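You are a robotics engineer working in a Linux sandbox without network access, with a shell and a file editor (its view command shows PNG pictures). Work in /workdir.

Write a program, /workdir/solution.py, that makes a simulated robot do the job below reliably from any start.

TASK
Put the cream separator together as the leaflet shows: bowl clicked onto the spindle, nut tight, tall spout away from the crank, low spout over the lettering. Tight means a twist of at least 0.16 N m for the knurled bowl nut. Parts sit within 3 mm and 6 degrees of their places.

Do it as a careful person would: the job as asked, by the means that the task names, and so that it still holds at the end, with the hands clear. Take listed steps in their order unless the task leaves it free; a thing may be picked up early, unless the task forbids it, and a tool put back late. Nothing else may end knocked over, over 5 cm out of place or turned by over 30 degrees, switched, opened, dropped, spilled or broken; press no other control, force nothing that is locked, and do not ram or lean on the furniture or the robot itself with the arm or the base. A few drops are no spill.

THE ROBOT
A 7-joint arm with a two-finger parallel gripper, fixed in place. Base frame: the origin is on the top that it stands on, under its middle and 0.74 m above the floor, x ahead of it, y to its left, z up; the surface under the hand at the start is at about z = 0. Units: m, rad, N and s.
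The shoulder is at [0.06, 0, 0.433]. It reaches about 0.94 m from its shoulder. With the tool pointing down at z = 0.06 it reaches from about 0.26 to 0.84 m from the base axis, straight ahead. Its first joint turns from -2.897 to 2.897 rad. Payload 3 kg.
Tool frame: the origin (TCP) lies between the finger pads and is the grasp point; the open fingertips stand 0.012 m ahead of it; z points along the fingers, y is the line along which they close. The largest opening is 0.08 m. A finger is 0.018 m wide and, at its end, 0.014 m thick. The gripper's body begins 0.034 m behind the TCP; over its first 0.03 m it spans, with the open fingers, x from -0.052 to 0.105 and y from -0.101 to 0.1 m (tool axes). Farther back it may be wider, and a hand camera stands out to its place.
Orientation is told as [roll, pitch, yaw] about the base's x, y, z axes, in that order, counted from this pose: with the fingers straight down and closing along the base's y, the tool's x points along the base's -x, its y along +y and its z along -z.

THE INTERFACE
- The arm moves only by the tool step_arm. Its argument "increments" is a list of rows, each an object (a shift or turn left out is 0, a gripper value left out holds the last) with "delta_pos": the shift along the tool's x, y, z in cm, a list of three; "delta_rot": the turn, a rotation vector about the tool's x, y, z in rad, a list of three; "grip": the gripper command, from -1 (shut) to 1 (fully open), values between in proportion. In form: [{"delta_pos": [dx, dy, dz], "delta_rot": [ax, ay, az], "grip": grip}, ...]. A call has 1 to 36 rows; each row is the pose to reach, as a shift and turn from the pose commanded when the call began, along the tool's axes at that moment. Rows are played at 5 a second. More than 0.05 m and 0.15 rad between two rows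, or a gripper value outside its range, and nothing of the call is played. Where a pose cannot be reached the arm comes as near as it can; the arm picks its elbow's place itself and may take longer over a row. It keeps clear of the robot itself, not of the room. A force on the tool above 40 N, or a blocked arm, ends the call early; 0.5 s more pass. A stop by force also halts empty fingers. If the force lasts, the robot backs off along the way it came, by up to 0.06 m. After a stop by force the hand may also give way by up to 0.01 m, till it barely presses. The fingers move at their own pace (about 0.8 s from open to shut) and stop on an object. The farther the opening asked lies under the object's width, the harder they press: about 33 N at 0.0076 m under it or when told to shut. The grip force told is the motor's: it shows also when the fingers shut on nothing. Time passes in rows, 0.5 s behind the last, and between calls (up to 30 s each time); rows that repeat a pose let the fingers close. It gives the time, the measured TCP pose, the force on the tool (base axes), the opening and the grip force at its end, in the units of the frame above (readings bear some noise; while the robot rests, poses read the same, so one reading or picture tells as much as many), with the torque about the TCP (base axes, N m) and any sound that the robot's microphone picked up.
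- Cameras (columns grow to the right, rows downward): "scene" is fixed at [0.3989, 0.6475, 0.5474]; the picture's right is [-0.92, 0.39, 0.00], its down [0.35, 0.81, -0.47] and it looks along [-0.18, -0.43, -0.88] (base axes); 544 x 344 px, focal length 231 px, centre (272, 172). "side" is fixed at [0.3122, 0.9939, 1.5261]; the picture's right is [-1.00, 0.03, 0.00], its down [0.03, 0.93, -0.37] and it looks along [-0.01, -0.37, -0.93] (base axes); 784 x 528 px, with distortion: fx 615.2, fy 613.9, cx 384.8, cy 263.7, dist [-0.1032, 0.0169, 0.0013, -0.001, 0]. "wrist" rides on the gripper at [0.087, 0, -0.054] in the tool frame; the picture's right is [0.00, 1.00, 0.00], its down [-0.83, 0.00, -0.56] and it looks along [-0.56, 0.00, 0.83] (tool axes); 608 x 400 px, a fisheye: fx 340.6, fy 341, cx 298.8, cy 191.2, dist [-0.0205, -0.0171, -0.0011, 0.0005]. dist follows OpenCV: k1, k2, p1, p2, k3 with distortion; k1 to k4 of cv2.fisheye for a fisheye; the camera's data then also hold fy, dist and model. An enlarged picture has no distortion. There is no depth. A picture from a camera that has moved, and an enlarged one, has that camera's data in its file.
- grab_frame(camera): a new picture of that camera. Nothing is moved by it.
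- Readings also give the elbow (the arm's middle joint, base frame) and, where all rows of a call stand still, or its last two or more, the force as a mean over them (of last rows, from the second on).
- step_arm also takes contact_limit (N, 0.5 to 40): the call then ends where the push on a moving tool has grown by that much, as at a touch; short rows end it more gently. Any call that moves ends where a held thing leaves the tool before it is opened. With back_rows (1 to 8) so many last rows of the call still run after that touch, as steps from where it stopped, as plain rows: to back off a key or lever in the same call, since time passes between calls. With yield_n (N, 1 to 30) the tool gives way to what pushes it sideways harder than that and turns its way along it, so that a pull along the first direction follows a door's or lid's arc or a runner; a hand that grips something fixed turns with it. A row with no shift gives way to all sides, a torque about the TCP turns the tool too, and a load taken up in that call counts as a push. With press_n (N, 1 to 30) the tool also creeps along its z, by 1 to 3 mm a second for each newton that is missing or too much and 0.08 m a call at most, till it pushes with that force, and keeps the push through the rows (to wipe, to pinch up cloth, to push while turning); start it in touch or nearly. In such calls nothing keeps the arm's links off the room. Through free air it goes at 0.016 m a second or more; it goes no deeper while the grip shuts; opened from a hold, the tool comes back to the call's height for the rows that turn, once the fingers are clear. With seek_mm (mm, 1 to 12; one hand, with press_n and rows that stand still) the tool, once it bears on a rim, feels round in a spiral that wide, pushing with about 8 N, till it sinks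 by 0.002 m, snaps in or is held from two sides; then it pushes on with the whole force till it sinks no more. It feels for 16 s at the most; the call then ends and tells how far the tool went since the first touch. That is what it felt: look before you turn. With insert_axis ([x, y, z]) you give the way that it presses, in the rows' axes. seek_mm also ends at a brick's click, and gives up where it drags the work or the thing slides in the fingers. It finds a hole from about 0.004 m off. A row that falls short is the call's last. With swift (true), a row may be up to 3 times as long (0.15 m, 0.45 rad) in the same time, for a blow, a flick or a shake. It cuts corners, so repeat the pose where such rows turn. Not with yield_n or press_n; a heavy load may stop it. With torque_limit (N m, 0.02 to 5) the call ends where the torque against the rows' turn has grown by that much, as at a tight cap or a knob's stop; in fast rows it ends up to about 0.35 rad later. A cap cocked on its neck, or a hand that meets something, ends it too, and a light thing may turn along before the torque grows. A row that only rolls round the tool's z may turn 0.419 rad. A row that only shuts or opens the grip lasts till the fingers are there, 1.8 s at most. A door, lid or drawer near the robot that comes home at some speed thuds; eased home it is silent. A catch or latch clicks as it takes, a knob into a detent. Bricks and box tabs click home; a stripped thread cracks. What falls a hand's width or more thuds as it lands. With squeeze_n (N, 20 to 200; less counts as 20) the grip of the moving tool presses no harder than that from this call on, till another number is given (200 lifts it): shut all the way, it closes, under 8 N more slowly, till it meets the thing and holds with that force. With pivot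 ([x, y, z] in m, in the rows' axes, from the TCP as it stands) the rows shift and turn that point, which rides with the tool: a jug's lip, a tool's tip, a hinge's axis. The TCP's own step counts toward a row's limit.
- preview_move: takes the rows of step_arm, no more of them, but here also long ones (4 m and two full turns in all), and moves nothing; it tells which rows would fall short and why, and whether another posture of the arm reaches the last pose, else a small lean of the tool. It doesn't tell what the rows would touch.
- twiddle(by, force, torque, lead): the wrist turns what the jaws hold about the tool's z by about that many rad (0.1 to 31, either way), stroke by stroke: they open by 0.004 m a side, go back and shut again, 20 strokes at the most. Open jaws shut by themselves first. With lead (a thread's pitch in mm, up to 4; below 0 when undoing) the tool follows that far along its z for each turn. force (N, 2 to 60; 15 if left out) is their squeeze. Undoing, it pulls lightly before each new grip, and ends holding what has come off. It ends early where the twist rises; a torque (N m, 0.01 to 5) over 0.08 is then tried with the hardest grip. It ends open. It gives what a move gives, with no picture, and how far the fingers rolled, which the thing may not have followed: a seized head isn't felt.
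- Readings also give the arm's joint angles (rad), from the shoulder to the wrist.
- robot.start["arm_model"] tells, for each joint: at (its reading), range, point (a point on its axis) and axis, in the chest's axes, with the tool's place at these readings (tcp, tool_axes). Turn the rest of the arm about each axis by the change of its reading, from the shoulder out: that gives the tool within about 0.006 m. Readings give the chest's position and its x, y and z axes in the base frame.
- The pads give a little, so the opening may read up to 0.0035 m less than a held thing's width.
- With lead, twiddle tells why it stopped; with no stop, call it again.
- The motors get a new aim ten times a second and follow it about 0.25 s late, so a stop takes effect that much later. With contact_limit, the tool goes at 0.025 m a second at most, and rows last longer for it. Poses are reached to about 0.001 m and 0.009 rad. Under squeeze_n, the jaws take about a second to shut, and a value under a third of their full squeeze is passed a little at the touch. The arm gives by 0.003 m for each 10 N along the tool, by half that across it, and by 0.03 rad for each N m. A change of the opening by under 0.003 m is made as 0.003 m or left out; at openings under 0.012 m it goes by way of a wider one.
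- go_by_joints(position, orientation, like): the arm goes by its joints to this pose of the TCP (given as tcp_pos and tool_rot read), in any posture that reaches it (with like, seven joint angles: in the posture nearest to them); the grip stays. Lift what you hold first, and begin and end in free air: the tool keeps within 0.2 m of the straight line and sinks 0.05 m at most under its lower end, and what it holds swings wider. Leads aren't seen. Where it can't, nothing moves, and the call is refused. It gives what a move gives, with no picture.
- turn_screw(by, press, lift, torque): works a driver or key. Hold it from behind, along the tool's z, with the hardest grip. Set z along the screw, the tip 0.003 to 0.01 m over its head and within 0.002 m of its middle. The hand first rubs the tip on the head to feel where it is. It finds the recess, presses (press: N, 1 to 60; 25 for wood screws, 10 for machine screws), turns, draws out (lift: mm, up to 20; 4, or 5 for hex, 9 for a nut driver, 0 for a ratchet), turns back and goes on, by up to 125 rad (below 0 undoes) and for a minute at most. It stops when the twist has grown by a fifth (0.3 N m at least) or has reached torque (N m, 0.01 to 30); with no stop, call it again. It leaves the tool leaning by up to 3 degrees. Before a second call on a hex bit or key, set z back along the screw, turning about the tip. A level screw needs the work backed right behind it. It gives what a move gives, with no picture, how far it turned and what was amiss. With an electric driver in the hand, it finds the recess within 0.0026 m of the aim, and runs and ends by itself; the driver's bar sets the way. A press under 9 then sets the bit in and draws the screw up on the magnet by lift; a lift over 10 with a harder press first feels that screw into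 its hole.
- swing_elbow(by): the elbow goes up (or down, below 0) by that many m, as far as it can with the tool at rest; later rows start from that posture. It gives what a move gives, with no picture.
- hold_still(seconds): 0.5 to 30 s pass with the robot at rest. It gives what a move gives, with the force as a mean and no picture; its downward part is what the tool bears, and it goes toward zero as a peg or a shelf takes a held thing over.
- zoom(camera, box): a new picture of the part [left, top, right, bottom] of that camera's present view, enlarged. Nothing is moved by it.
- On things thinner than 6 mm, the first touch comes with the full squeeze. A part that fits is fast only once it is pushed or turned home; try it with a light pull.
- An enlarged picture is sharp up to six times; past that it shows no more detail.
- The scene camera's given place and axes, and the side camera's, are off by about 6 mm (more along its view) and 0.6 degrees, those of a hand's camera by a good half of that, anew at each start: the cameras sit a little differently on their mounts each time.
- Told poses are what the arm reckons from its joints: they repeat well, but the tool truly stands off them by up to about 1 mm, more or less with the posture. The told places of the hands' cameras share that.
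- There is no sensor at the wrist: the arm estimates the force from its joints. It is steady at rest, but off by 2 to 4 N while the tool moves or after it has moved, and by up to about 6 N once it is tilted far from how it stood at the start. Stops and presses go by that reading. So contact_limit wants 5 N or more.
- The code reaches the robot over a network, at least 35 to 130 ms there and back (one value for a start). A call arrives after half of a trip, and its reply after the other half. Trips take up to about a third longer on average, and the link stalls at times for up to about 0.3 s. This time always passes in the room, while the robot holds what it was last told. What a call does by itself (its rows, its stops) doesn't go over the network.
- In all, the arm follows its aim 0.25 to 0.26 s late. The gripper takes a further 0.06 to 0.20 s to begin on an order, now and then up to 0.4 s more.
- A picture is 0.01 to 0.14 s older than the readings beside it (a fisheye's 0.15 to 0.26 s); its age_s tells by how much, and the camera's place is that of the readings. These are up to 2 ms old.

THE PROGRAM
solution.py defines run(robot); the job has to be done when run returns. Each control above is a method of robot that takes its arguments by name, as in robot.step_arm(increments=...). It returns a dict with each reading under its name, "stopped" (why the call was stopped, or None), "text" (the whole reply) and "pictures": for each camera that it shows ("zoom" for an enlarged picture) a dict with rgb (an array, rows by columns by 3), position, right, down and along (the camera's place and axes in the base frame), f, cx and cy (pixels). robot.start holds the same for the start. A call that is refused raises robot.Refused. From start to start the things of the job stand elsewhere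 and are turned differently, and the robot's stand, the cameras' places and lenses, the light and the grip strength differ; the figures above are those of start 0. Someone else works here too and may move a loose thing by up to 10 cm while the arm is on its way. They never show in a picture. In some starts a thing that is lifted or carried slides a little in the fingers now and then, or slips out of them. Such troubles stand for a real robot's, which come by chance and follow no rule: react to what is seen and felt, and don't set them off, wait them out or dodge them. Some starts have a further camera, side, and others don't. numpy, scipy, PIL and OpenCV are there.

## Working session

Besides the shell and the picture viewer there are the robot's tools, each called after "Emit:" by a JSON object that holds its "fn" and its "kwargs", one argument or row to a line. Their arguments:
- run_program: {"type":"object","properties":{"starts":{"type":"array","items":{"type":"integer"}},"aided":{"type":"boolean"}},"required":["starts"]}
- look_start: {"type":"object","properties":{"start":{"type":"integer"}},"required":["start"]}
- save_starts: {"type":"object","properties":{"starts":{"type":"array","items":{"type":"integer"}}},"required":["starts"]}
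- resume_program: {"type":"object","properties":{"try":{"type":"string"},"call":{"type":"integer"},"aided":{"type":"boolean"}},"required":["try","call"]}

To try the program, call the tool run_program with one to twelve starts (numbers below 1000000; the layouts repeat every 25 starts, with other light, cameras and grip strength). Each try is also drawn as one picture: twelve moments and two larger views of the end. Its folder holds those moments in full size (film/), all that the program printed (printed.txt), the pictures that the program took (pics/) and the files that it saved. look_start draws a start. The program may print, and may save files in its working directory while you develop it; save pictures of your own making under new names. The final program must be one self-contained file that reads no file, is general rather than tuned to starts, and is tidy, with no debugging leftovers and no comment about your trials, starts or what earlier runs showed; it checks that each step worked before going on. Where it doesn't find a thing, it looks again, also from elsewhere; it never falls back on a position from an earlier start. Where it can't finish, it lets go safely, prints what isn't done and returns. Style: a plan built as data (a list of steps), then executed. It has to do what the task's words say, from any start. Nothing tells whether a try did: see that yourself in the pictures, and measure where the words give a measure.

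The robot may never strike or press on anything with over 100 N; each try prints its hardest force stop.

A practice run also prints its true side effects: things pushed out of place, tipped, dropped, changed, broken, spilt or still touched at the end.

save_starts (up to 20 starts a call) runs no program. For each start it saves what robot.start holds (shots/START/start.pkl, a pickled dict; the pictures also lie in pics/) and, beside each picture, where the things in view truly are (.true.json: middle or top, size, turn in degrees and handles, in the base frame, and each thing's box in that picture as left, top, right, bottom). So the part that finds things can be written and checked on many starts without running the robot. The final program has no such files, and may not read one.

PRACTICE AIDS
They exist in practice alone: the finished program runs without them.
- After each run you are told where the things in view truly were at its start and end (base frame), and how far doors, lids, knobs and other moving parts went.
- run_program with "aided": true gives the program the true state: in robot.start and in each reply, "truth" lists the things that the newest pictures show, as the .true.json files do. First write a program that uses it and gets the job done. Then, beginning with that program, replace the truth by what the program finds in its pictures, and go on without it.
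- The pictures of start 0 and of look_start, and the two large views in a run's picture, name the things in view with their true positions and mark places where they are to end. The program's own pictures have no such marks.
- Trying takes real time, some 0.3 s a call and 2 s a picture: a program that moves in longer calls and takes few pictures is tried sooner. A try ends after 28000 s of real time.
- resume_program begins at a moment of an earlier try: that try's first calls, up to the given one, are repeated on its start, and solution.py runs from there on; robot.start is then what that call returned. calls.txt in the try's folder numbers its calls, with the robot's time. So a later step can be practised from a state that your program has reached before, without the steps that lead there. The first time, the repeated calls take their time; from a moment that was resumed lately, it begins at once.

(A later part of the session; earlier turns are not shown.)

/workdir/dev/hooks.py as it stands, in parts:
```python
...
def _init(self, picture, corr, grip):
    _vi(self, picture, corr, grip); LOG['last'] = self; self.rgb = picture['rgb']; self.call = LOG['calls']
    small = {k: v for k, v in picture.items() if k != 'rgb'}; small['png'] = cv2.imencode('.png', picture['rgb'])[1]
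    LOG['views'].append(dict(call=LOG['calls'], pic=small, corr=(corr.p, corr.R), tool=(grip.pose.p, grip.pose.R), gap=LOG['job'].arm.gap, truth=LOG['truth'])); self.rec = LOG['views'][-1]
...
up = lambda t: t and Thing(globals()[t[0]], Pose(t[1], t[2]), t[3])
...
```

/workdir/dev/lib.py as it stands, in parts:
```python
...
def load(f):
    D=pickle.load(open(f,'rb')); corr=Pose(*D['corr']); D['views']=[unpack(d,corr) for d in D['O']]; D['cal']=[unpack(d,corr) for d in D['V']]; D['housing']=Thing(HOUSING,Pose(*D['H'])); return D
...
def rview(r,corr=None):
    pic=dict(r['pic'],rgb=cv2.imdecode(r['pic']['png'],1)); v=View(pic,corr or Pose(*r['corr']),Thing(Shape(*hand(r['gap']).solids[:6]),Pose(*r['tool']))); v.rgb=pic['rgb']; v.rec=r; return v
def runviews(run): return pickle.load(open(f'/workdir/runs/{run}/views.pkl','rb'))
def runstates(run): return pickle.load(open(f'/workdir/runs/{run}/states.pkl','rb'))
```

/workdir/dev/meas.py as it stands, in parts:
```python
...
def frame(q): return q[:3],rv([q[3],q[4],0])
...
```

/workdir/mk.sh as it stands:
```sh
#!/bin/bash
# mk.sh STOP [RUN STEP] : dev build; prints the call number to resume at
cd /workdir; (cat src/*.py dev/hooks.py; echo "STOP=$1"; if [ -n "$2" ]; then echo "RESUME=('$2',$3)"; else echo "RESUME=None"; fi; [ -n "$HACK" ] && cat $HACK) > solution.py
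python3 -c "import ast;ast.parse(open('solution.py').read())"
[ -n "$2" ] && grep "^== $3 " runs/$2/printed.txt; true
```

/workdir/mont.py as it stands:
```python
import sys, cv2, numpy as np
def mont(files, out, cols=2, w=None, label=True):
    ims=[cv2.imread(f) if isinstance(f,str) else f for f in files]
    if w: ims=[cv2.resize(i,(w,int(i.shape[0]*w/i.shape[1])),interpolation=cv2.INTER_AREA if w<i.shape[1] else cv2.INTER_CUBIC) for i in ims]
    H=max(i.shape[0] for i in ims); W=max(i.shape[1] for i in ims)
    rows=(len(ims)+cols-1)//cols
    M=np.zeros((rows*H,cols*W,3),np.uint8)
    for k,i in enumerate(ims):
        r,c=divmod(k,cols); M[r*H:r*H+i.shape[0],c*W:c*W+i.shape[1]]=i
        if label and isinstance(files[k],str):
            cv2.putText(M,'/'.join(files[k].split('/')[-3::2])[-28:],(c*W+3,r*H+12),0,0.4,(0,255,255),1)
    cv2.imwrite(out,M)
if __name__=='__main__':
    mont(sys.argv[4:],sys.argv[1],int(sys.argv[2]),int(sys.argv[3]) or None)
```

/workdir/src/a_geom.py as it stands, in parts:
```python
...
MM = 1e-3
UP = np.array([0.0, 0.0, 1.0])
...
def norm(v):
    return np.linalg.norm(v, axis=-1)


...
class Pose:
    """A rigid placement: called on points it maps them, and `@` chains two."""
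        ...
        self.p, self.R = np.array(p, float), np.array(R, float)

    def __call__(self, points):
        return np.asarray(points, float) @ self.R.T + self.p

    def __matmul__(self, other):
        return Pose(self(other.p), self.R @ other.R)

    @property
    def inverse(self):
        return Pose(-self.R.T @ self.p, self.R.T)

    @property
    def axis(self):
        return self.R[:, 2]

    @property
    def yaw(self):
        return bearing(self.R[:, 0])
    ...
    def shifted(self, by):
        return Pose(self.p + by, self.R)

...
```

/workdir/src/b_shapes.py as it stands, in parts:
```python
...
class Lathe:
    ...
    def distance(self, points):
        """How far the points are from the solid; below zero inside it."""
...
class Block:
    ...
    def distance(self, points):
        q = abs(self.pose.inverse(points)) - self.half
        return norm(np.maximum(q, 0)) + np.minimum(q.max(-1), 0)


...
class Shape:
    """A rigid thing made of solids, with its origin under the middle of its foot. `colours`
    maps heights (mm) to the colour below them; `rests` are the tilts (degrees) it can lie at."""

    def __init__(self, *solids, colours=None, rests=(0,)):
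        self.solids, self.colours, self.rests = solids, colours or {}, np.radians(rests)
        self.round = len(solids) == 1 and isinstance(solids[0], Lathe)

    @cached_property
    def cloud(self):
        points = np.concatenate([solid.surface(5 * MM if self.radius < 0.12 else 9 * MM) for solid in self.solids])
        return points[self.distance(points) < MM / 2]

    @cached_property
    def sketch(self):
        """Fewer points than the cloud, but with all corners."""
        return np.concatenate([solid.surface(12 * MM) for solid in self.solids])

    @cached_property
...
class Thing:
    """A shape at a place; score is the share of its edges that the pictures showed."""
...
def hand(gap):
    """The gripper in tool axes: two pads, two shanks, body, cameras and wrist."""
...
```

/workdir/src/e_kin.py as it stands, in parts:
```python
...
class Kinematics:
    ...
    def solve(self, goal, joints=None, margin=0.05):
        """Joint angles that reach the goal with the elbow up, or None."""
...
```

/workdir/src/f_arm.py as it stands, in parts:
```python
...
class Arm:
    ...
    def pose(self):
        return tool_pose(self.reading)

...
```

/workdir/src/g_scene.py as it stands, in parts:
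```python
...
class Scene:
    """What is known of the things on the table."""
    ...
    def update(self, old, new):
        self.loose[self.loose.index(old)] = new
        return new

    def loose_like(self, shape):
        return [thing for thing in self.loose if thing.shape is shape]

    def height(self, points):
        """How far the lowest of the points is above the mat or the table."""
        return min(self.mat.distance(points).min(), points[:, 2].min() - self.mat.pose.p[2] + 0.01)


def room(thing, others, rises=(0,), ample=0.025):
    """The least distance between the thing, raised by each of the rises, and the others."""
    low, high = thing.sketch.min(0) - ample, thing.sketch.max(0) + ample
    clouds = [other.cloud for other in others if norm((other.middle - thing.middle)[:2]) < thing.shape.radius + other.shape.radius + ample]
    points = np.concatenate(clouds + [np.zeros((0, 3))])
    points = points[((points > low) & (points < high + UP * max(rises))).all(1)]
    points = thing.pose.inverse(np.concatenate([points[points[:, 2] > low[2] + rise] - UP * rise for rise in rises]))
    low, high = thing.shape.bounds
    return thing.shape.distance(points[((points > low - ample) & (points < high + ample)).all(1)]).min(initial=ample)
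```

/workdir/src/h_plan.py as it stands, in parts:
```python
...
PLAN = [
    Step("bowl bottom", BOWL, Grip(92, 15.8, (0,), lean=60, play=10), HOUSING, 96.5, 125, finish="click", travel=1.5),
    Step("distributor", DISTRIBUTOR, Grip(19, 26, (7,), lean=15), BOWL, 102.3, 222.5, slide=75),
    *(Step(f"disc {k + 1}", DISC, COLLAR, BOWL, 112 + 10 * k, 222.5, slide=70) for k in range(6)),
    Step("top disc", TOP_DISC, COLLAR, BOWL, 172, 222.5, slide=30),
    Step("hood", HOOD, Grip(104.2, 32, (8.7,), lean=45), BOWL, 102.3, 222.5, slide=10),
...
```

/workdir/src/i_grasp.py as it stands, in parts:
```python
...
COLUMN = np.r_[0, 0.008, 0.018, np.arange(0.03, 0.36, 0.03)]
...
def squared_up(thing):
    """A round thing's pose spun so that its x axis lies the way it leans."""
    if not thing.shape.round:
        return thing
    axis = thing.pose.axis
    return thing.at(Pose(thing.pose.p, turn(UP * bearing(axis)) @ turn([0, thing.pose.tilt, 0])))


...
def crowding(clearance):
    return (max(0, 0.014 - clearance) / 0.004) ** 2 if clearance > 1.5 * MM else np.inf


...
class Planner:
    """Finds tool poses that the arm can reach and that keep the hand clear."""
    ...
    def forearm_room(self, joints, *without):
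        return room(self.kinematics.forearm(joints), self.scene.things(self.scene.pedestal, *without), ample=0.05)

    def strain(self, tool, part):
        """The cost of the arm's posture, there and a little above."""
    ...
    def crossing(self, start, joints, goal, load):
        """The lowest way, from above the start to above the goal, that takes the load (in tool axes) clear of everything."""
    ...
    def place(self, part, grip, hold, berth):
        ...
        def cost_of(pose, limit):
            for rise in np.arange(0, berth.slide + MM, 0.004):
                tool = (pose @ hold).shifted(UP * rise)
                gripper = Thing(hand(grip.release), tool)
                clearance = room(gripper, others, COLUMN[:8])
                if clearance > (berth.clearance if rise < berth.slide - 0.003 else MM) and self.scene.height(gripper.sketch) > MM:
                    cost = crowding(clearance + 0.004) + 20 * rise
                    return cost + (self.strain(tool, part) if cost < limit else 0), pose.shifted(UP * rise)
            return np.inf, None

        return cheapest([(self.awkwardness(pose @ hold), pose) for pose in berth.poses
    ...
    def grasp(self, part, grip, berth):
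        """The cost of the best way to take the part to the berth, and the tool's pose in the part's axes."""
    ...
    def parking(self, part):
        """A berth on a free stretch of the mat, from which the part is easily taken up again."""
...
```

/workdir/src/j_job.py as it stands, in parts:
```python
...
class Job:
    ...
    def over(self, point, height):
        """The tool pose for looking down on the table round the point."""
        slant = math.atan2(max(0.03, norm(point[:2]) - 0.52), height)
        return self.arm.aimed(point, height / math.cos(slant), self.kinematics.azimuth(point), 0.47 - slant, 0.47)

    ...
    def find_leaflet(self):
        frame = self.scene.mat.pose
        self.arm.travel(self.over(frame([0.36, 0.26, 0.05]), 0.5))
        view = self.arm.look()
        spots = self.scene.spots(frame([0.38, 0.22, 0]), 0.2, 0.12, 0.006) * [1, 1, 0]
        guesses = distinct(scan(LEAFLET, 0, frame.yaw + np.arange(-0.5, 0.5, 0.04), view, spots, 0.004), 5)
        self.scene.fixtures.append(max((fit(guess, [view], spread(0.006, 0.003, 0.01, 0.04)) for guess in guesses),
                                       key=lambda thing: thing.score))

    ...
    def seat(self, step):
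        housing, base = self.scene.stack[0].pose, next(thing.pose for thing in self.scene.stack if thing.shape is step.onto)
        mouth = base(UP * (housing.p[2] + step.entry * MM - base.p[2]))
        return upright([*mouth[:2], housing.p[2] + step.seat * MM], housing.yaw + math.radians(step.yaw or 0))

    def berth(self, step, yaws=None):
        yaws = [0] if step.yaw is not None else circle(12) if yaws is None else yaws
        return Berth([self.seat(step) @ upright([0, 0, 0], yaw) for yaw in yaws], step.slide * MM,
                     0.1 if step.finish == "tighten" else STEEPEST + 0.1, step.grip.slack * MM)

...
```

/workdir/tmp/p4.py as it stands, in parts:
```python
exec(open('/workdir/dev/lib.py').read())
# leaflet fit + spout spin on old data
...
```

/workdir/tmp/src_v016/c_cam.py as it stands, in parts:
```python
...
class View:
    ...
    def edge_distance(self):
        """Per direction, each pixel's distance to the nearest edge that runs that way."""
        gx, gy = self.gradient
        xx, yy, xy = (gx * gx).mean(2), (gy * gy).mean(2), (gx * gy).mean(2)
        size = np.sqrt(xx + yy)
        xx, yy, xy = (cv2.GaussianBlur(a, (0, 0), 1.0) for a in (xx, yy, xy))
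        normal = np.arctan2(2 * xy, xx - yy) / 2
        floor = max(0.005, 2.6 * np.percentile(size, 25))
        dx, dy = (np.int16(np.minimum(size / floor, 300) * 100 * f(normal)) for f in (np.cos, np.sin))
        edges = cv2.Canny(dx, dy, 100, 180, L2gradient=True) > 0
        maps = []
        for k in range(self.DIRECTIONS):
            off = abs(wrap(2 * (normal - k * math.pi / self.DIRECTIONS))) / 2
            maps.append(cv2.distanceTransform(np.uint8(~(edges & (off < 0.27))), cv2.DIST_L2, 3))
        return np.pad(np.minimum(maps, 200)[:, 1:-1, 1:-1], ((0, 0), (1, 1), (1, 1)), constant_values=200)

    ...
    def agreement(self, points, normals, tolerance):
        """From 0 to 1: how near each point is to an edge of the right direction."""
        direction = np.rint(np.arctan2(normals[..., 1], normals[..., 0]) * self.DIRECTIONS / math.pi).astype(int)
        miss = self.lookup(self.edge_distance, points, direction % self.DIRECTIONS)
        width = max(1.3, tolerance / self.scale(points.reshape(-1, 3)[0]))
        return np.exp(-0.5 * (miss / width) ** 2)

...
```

View /workdir/tmp/m.png

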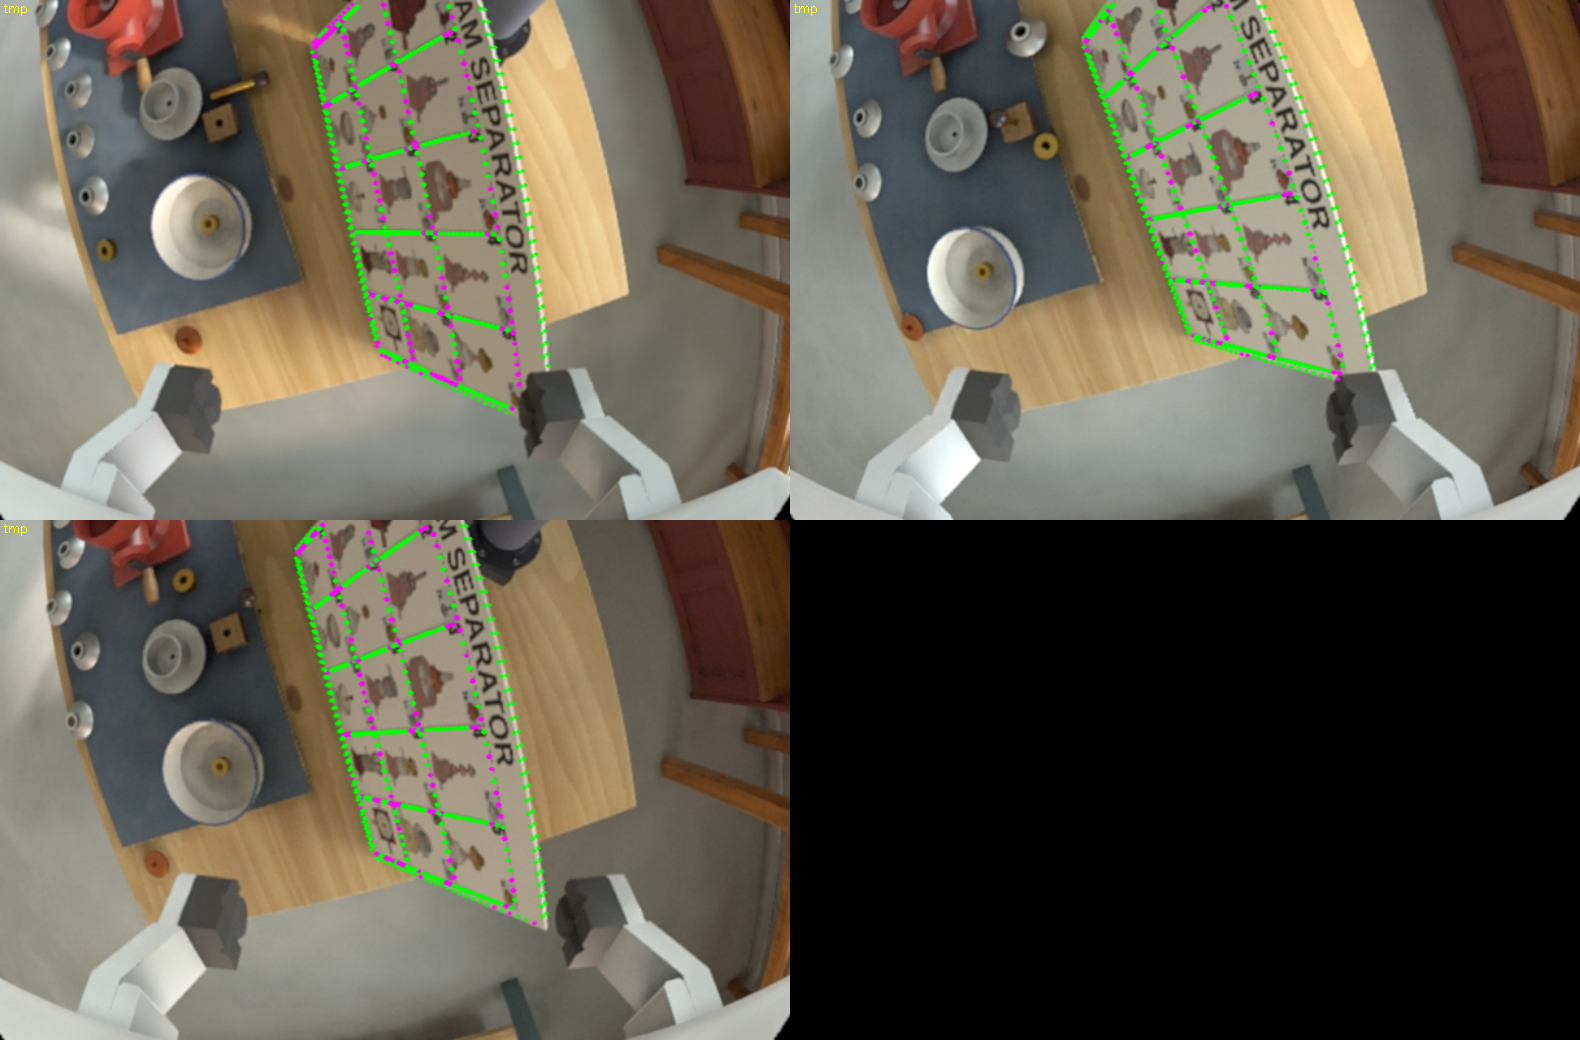

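```bash
cd /workdir && ls runs/016_start4/pics | head -8 && python3 - <<'E'
def sub(f,a,b):
    s=open(f).read(); assert s.count(a)==1,(f,a,s.count(a)); open(f,'w').write(s.replace(a,b))
sub('src/c_cam.py','''            maps.append(cv2.distanceTransform(np.uint8(~(edges & (off < 0.27))), cv2.DIST_L2, 3))
        return np.pad(np.minimum(maps, 200)[:, 1:-1, 1:-1], ((0, 0), (1, 1), (1, 1)), constant_values=200)''','''            distance = cv2.distanceTransform(np.uint8(~(edges & (off < 0.27))), cv2.DIST_L2, 3)
            maps.append(np.pad(np.uint8(np.minimum(distance, 63) * 4 + 0.5)[1:-1, 1:-1], 1, constant_values=255))
        return np.array(maps)''')
sub('src/c_cam.py',"each pixel's distance to the nearest edge that runs that way.","each pixel's distance in quarter pixels to the nearest edge that runs that way.")
sub('src/c_cam.py',"direction % self.DIRECTIONS)\n","direction % self.DIRECTIONS) / 4\n")
sub('src/j_job.py',"self.over(frame([0.36, 0.26, 0.05]), 0.5)","self.over(frame([0.29, 0.26, 0.05]), 0.54)")
sub('dev/hooks.py',"; small['png'] = cv2.imencode('.png', picture['rgb'])[1]","")
sub('dev/lib.py',"pic=dict(r['pic'],rgb=cv2.imdecode(r['pic']['png'],1));","pic=dict(r['pic'],rgb=cv2.imdecode(r['pic']['png'],1) if 'png' in r['pic'] else cv2.imread(glob.glob(f\"/workdir/runs/{r['run']}/pics/{r['call']:03d}_*.png\")[0])[...,::-1].copy());")
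sub('dev/lib.py',"def runviews(run): return pickle.load(open(f'/workdir/runs/{run}/views.pkl','rb'))","def runviews(run): return [dict(r,run=run) for r in pickle.load(open(f'/workdir/runs/{run}/views.pkl','rb'))]")
E
python3 - <<'E'
exec(open('/workdir/dev/lib.py').read())
r=runviews('016_start4')[20]; a=rview(r).rgb; del r['pic']['png']; b=rview(r).rgb; print(r['call'],a.shape,abs(a.astype(int)-b).max())
E
cat > dev/fake.py <<'E'
# offline check of the planner on saved surveys: is every part graspable with the stack as it will be?
exec(open('/workdir/dev/lib.py').read())
class R: pass
for run in sys.argv[1:]:
    st=runstates(run)[0]; r=R(); r.start=st['start']; job=Job(r); job.scene=sc=Scene(up(st['mat'])); job.planner=pl=Planner(job.kinematics,sc)
    sc.fixtures+=[up(t) for t in st['fixtures'][1:]]; sc.loose=[up(t) for t in st['loose']]; out=[]; t0=time.time()
    for step in PLAN:
        part=sc.loose_like(step.shape)[0]; part=sc.update(part,squared_up(part)); c,h=pl.grasp(part,step.grip,job.berth(step)); tag=''
        if not h: c,h=pl.grasp(part,step.grip,pl.parking(part)); tag='P'
        fr=0
        if h:
            tool=part.pose@h; q=job.kinematics.solve(tool); fr=pl.forearm_room(q,part)*1000
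            top=tool.shifted(UP*0.08); path=pl.crossing(job.over(sc.mat.pose.p,0.45),job.arm.joints,top,[Thing(hand(0.04),Pose())]); tag+=f' h{path[-1].p[2]*1000:.0f}'
        out.append(f"{step.name[:6]} {c:.1f}{tag}"+(f" fr{fr:.0f}" if fr<49 else '')); sc.loose.remove(part); sc.stack.append(Thing(step.shape,job.seat(step)))
    print(run,f'{time.time()-t0:.0f}s',' | '.join(out))
E
python3 dev/fake.py 016_start2 016_start4 016_start5; ./mk.sh 99; free -m
```

```text
000_scene.json
000_scene.png
000_side.json
000_side.png
000_wrist.json
000_wrist.png
003_wrist.json
003_wrist.png
               total        used        free      shared  buff/cache   available
Mem:            3984         395        3348          13         464        3589
Swap:              0           0           0Traceback (most recent call last):
  File "<stdin>", line 2, in <module>
  File "<string>", line 47, in rview
IndexError: list index out of range
Traceback (most recent call last):
  File "/workdir/dev/fake.py", line 8, in <module>
    part=sc.loose_like(step.shape)[0]; part=sc.update(part,squared_up(part)); c,h=pl.grasp(part,step.grip,job.berth(step)); tag=''
                                                                                                          ~~~~~~~~~^^^^^^
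  File "/workdir/src/j_job.py", line 232, in berth
    return Berth([self.seat(step) @ upright([0, 0, 0], yaw) for yaw in yaws], step.slide * MM,
                  ~~~~~~~~~^^^^^^
  File "/workdir/src/j_job.py", line 226, in seat
    housing, base = self.scene.stack[0].pose, next(thing.pose for thing in self.scene.stack if thing.shape is step.onto)
                                              ~~~~^^^^^^^^^^^^^^^^^^^^^^^^^^^^^^^^^^^^^^^^^^^^^^^^^^^^^^^^^^^^^^^^^^^^^^
StopIteration
```

```bash
cd /workdir && ls runs/016_start4/pics | wc -l; ls runs/016_start4/pics | grep png | tr '\n' ' ' | cut -c1-900; sed -i "s/Scene(up(st\['mat'\]))/Scene(up(st['stack'][0]))/" dev/fake.py; python3 dev/fake.py 016_start2 016_start4 016_start5
```

```text
196
000_scene.png 000_side.png 000_wrist.png 003_wrist.png 006_wrist.png 008_wrist.png 011_wrist.png 013_zoom.png 016_zoom.png 018_zoom.png 021_zoom.png 023_zoom.png 025_zoom.png 028_zoom.png 031_wrist.png 035_zoom.png 037_zoom.png 040_zoom.png 042_zoom.png 045_zoom.png 051_zoom.png 057_zoom.png 059_zoom.png 068_zoom.png 074_zoom.png 080_zoom.png 084_zoom.png 088_zoom.png 091_zoom.png 098_zoom.png 102_zoom.png 107_zoom.png 110_zoom.png 116_zoom.png 120_zoom.png 125_zoom.png 127_zoom.png 134_zoom.png 139_zoom.png 144_zoom.png 146_zoom.png 155_zoom.png 158_zoom.png 164_zoom.png 166_zoom.png 172_zoom.png 176_zoom.png 181_zoom.png 183_zoom.png 188_zoom.png 191_zoom.png 195_zoom.png 198_zoom.png 206_zoom.png 209_zoom.png 214_zoom.png 216_zoom.png 224_zoom.png 229_zoom.png 235_zoom.png 238_zoom.png 244_zoom.png 248_zoom.png 253_zoom.png 255_zoom.png 259_zoom.png 262_zoom.png 269_zoom.png 272_zoom.
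016_start2 107s bowl b 3.0 h182 | distri 3.9 h106 | disc 1 3.7 h119 | disc 2 4.1 h119 | disc 3 3.3 h119 | disc 4 3.7 h119 | disc 5 2.0 h120 | disc 6 3.4 h119 fr48 | top di 2.0 h119 | hood 1.1 h203 | nut 2.0 h107 | tall s 6.1 h174 | low sp 0.3 h127 | float  3.6 h222 fr24 | float 4.3 h107 | tank 0.3 h154 | stoppe 5.5 h380
016_start4 82s bowl b 2.7 h180 | distri 3.9 h114 | disc 1 4.1 h167 | disc 2 4.9 h117 | disc 3 2.4 h117 | disc 4 3.7 h117 | disc 5 2.3 h117 fr47 | disc 6 4.1 h117 | top di 2.0 h117 | hood 1.2 h200 | nut 5.8 h105 fr26 | tall s 5.5 h173 | low sp 0.4 h125 | float  2.0 h119 fr42 | float 4.3 h115 | tank 0.3 h152 | stoppe 0.7 h385Traceback (most recent call last):
  File "/workdir/dev/fake.py", line 8, in <module>
    part=sc.loose_like(step.shape)[0]; part=sc.update(part,squared_up(part)); c,h=pl.grasp(part,step.grip,job.berth(step)); tag=''
         ~~~~~~~~~~~~~~~~~~~~~~~~~^^^
IndexError: list index out of range
```

```bash
cd /workdir && python3 - <<'E'
s=open('dev/lib.py').read()
s=s.replace("""glob.glob(f\"/workdir/runs/{r['run']}/pics/{r['call']:03d}_*.png\")[0]""","r['file']")
s=s.replace("def runviews(run): return [dict(r,run=run) for r in pickle.load(open(f'/workdir/runs/{run}/views.pkl','rb'))]","""def runviews(run):
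    V=pickle.load(open(f'/workdir/runs/{run}/views.pkl','rb')); F=sorted((f for f in glob.glob(f'/workdir/runs/{run}/pics/*.png') if not f.split('/')[-1].startswith('000_')),key=lambda f:int(f.split('/')[-1].split('_')[0]))
    if len(F)!=len(V): print('pics',len(F),'views',len(V))
    return [dict(r,file=f) for r,f in zip(V,F+[None]*len(V))]""")
open('dev/lib.py','w').write(s)
E
python3 - <<'E'
exec(open('/workdir/dev/lib.py').read())
r=runviews('016_start4')[60]; a=rview(r).rgb; del r['pic']['png']; b=rview(r).rgb; print(r['call'],a.shape,abs(a.astype(int)-b).max())
E
python3 -m cProfile -s cumtime dev/fake.py 016_start4 | head -40 | cut -c1-150
```

```text
222 (608, 608, 3) 0
016_start4 95s bowl b 2.7 h180 | distri 3.9 h114 | disc 1 4.1 h167 | disc 2 4.9 h117 | disc 3 2.4 h117 | disc 4 3.7 h117 | disc 5 2.3 h117 fr47 | disc
         26218493 function calls (26201852 primitive calls) in 95.399 seconds

   Ordered by: cumulative time

   ncalls  tottime  percall  cumtime  percall filename:lineno(function)
    525/1    0.010    0.000   95.427   95.427 {built-in method builtins.exec}
        1    0.004    0.004   95.426   95.426 fake.py:1(<module>)
       17    0.009    0.001   93.506    5.500 i_grasp.py:132(grasp)
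   380/17    0.030    0.000   92.792    5.458 i_grasp.py:30(cheapest)
     1101    0.006    0.000   92.785    0.084 i_grasp.py:134(cost_of)
      363    0.016    0.000   82.601    0.228 i_grasp.py:115(place)
     2939    0.304    0.000   81.849    0.028 i_grasp.py:119(cost_of)
    26499   12.773    0.000   80.575    0.003 g_scene.py:145(room)
    30805    0.292    0.000   44.506    0.001 b_shapes.py:154(distance)
  1496532   43.426    0.000   43.426    0.000 {method 'reduce' of 'numpy.ufunc' objects}
   324245    6.123    0.000   42.813    0.000 b_shapes.py:109(distance)
   362955    0.197    0.000   21.951    0.000 {method 'max' of 'numpy.ndarray' objects}
   362955    0.124    0.000   21.754    0.000 _methods.py:41(_amax)
   923924    0.887    0.000   15.221    0.000 a_geom.py:23(norm)
   923924    4.459    0.000   14.205    0.000 _linalg.py:2623(norm)
     1685    0.042    0.000   13.053    0.008 i_grasp.py:71(strain)
    84042    0.044    0.000   10.297    0.000 _methods.py:66(_all)
    52998    0.052    0.000   10.282    0.000 {method 'all' of 'numpy.ndarray' objects}
     1101    0.030    0.000   10.178    0.009 i_grasp.py:107(pick_cost)
     3435    0.869    0.000    9.982    0.003 e_kin.py:33(solve)
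  1744827    9.413    0.000    9.784    0.000 a_geom.py:76(__call__)
    17542    0.771    0.000    4.329    0.000 e_kin.py:17(forward)
  1028574    0.643    0.000    3.654    0.000 b_shapes.py:178(middle)
     1674    0.015    0.000    3.260    0.002 i_grasp.py:68(forearm_room)
    63220    0.051    0.000    2.247    0.000 {method 'min' of 'numpy.ndarray' objects}
    63220    0.026    0.000    2.196    0.000 _methods.py:45(_amin)
    34531    0.621    0.000    2.078    0.000 numeric.py:1556(cross)
   122794    0.646    0.000    1.900    0.000 a_geom.py:101(turned)
   358746    1.202    0.000    1.815    0.000 a_geom.py:82(inverse)
    15522    0.528    0.000    1.813    0.000 a_geom.py:36(turn_of)
       71    0.004    0.000    1.778    0.025 __init__.py:1(<module>)
    57288    0.052    0.000    1.658    0.000 b_shapes.py:186(sketch)
   831340    0.527    0.000    1.409    0.000 a_geom.py:73(__init__)
   103593    0.368    0.000    1.318    0.000 numeric.py:1482(moveaxis)
```

```bash
cd /workdir && python3 - <<'E'
def sub(f,a,b):
    s=open(f).read(); assert s.count(a)==1,(f,a,s.count(a)); open(f,'w').write(s.replace(a,b))
sub('src/a_geom.py','''    return np.linalg.norm(v, axis=-1)''','''    return np.sqrt(np.einsum("...i,...i", v, v))''')
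sub('src/b_shapes.py','''        return norm(np.maximum(q, 0)) + np.minimum(q.max(-1), 0)''','''        return norm(np.maximum(q, 0)) + np.minimum(np.maximum(np.maximum(q[..., 0], q[..., 1]), q[..., 2]), 0)''')
sub('src/b_shapes.py','''    @property
    def middle(self):
        return self.pose(self.shape.middle)''','''    @cached_property
    def middle(self):
        return self.pose(self.shape.middle)''')
s=open('src/g_scene.py').read(); a=s.index('def room(')
s=s[:a]+'''def boxed(points, low, high):
    for k in (2, 0, 1):
        points = points[(points[:, k] > low[k]) & (points[:, k] < high[k])]
    return points


def room(thing, others, rises=(0,), ample=0.025):
    """The least distance between the thing, raised by each of the rises, and the others."""
    corners = thing.pose(list(itertools.product(*np.transpose(thing.shape.bounds))))
    low, high = corners.min(0) - ample, corners.max(0) + ample + UP * max(rises)
    clouds = [other.cloud for other in others if (other.middle + other.shape.radius > low).all()
              and (other.middle - other.shape.radius < high).all()]
    points = boxed(np.concatenate(clouds + [np.zeros((0, 3))]), low, high)
    points = thing.pose.inverse(np.concatenate([points[points[:, 2] > low[2] + rise] - UP * rise for rise in rises]))
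    low, high = thing.shape.bounds
    return thing.shape.distance(boxed(points, low - ample, high + ample)).min(initial=ample)
'''
open('src/g_scene.py','w').write(s)
sub('src/i_grasp.py','''            for rise in np.arange(0, berth.slide + MM, 0.004):
                tool = (pose @ hold).shifted(UP * rise)
                gripper = Thing(hand(grip.release), tool)
                clearance = room(gripper, others, COLUMN[:8])
                if clearance > (berth.clearance if rise < berth.slide - 0.003 else MM) and self.scene.height(gripper.sketch) > MM:
                    cost = crowding(clearance + 0.004) + 20 * rise
                    return cost + (self.strain(tool, part) if cost < limit else 0), pose.shifted(UP * rise)
            return np.inf, None
''','''            rise = 0.0
            while True:
                gripper = Thing(hand(grip.release), (pose @ hold).shifted(UP * rise))
                clearance = min(room(gripper, others, COLUMN[:8]), self.scene.height(gripper.sketch) + 0.01)
                if clearance > berth.clearance or rise >= berth.slide:
                    break
                rise = min(berth.slide, rise + berth.clearance - clearance + MM)
            if min(clearance, self.scene.height(gripper.sketch)) < MM:
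                return np.inf, None
            cost = crowding(clearance + 0.004) + 20 * rise
            return cost + (self.strain(gripper.pose, part) if cost < limit else 0), pose.shifted(UP * rise)
''')
sub('src/i_grasp.py','''self.scene.height(gripper.sketch) + 0.01)''','''self.scene.height(gripper.sketch) + MM)''')
sub('src/i_grasp.py','''            if min(clearance, self.scene.height(gripper.sketch)) < MM:''','''            if clearance < MM:''')
E
python3 dev/fake.py 016_start4 016_start2
```

```text
016_start4 27s bowl b 2.7 h180 | distri 3.7 h114 | disc 1 4.8 h167 | disc 2 4.5 h117 | disc 3 3.1 h117 | disc 4 2.9 h117 | disc 5 3.0 h117 fr47 | disc 6 4.1 h117 | top di 2.0 h117 | hood 1.2 h200 | nut 5.8 h105 fr26 | tall s 5.5 h173 | low sp 0.4 h125 | float  2.0 h119 fr42 | float 4.3 h115 | tank 0.3 h152 | stoppe 0.7 h385
016_start2 32s bowl b 3.0 h182 | distri 3.7 h106 | disc 1 4.5 h119 | disc 2 3.3 h119 | disc 3 4.4 h119 | disc 4 2.9 h119 | disc 5 2.7 h120 | disc 6 3.4 h119 fr48 | top di 2.0 h119 | hood 1.1 h203 | nut 2.0 h107 | tall s 6.1 h174 | low sp 0.3 h127 | float  3.6 h222 fr24 | float 4.3 h107 | tank 0.3 h154 | stoppe 5.5 h380
```

```bash
cd /workdir && ./mk.sh 99
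```

```text
(no output)
```

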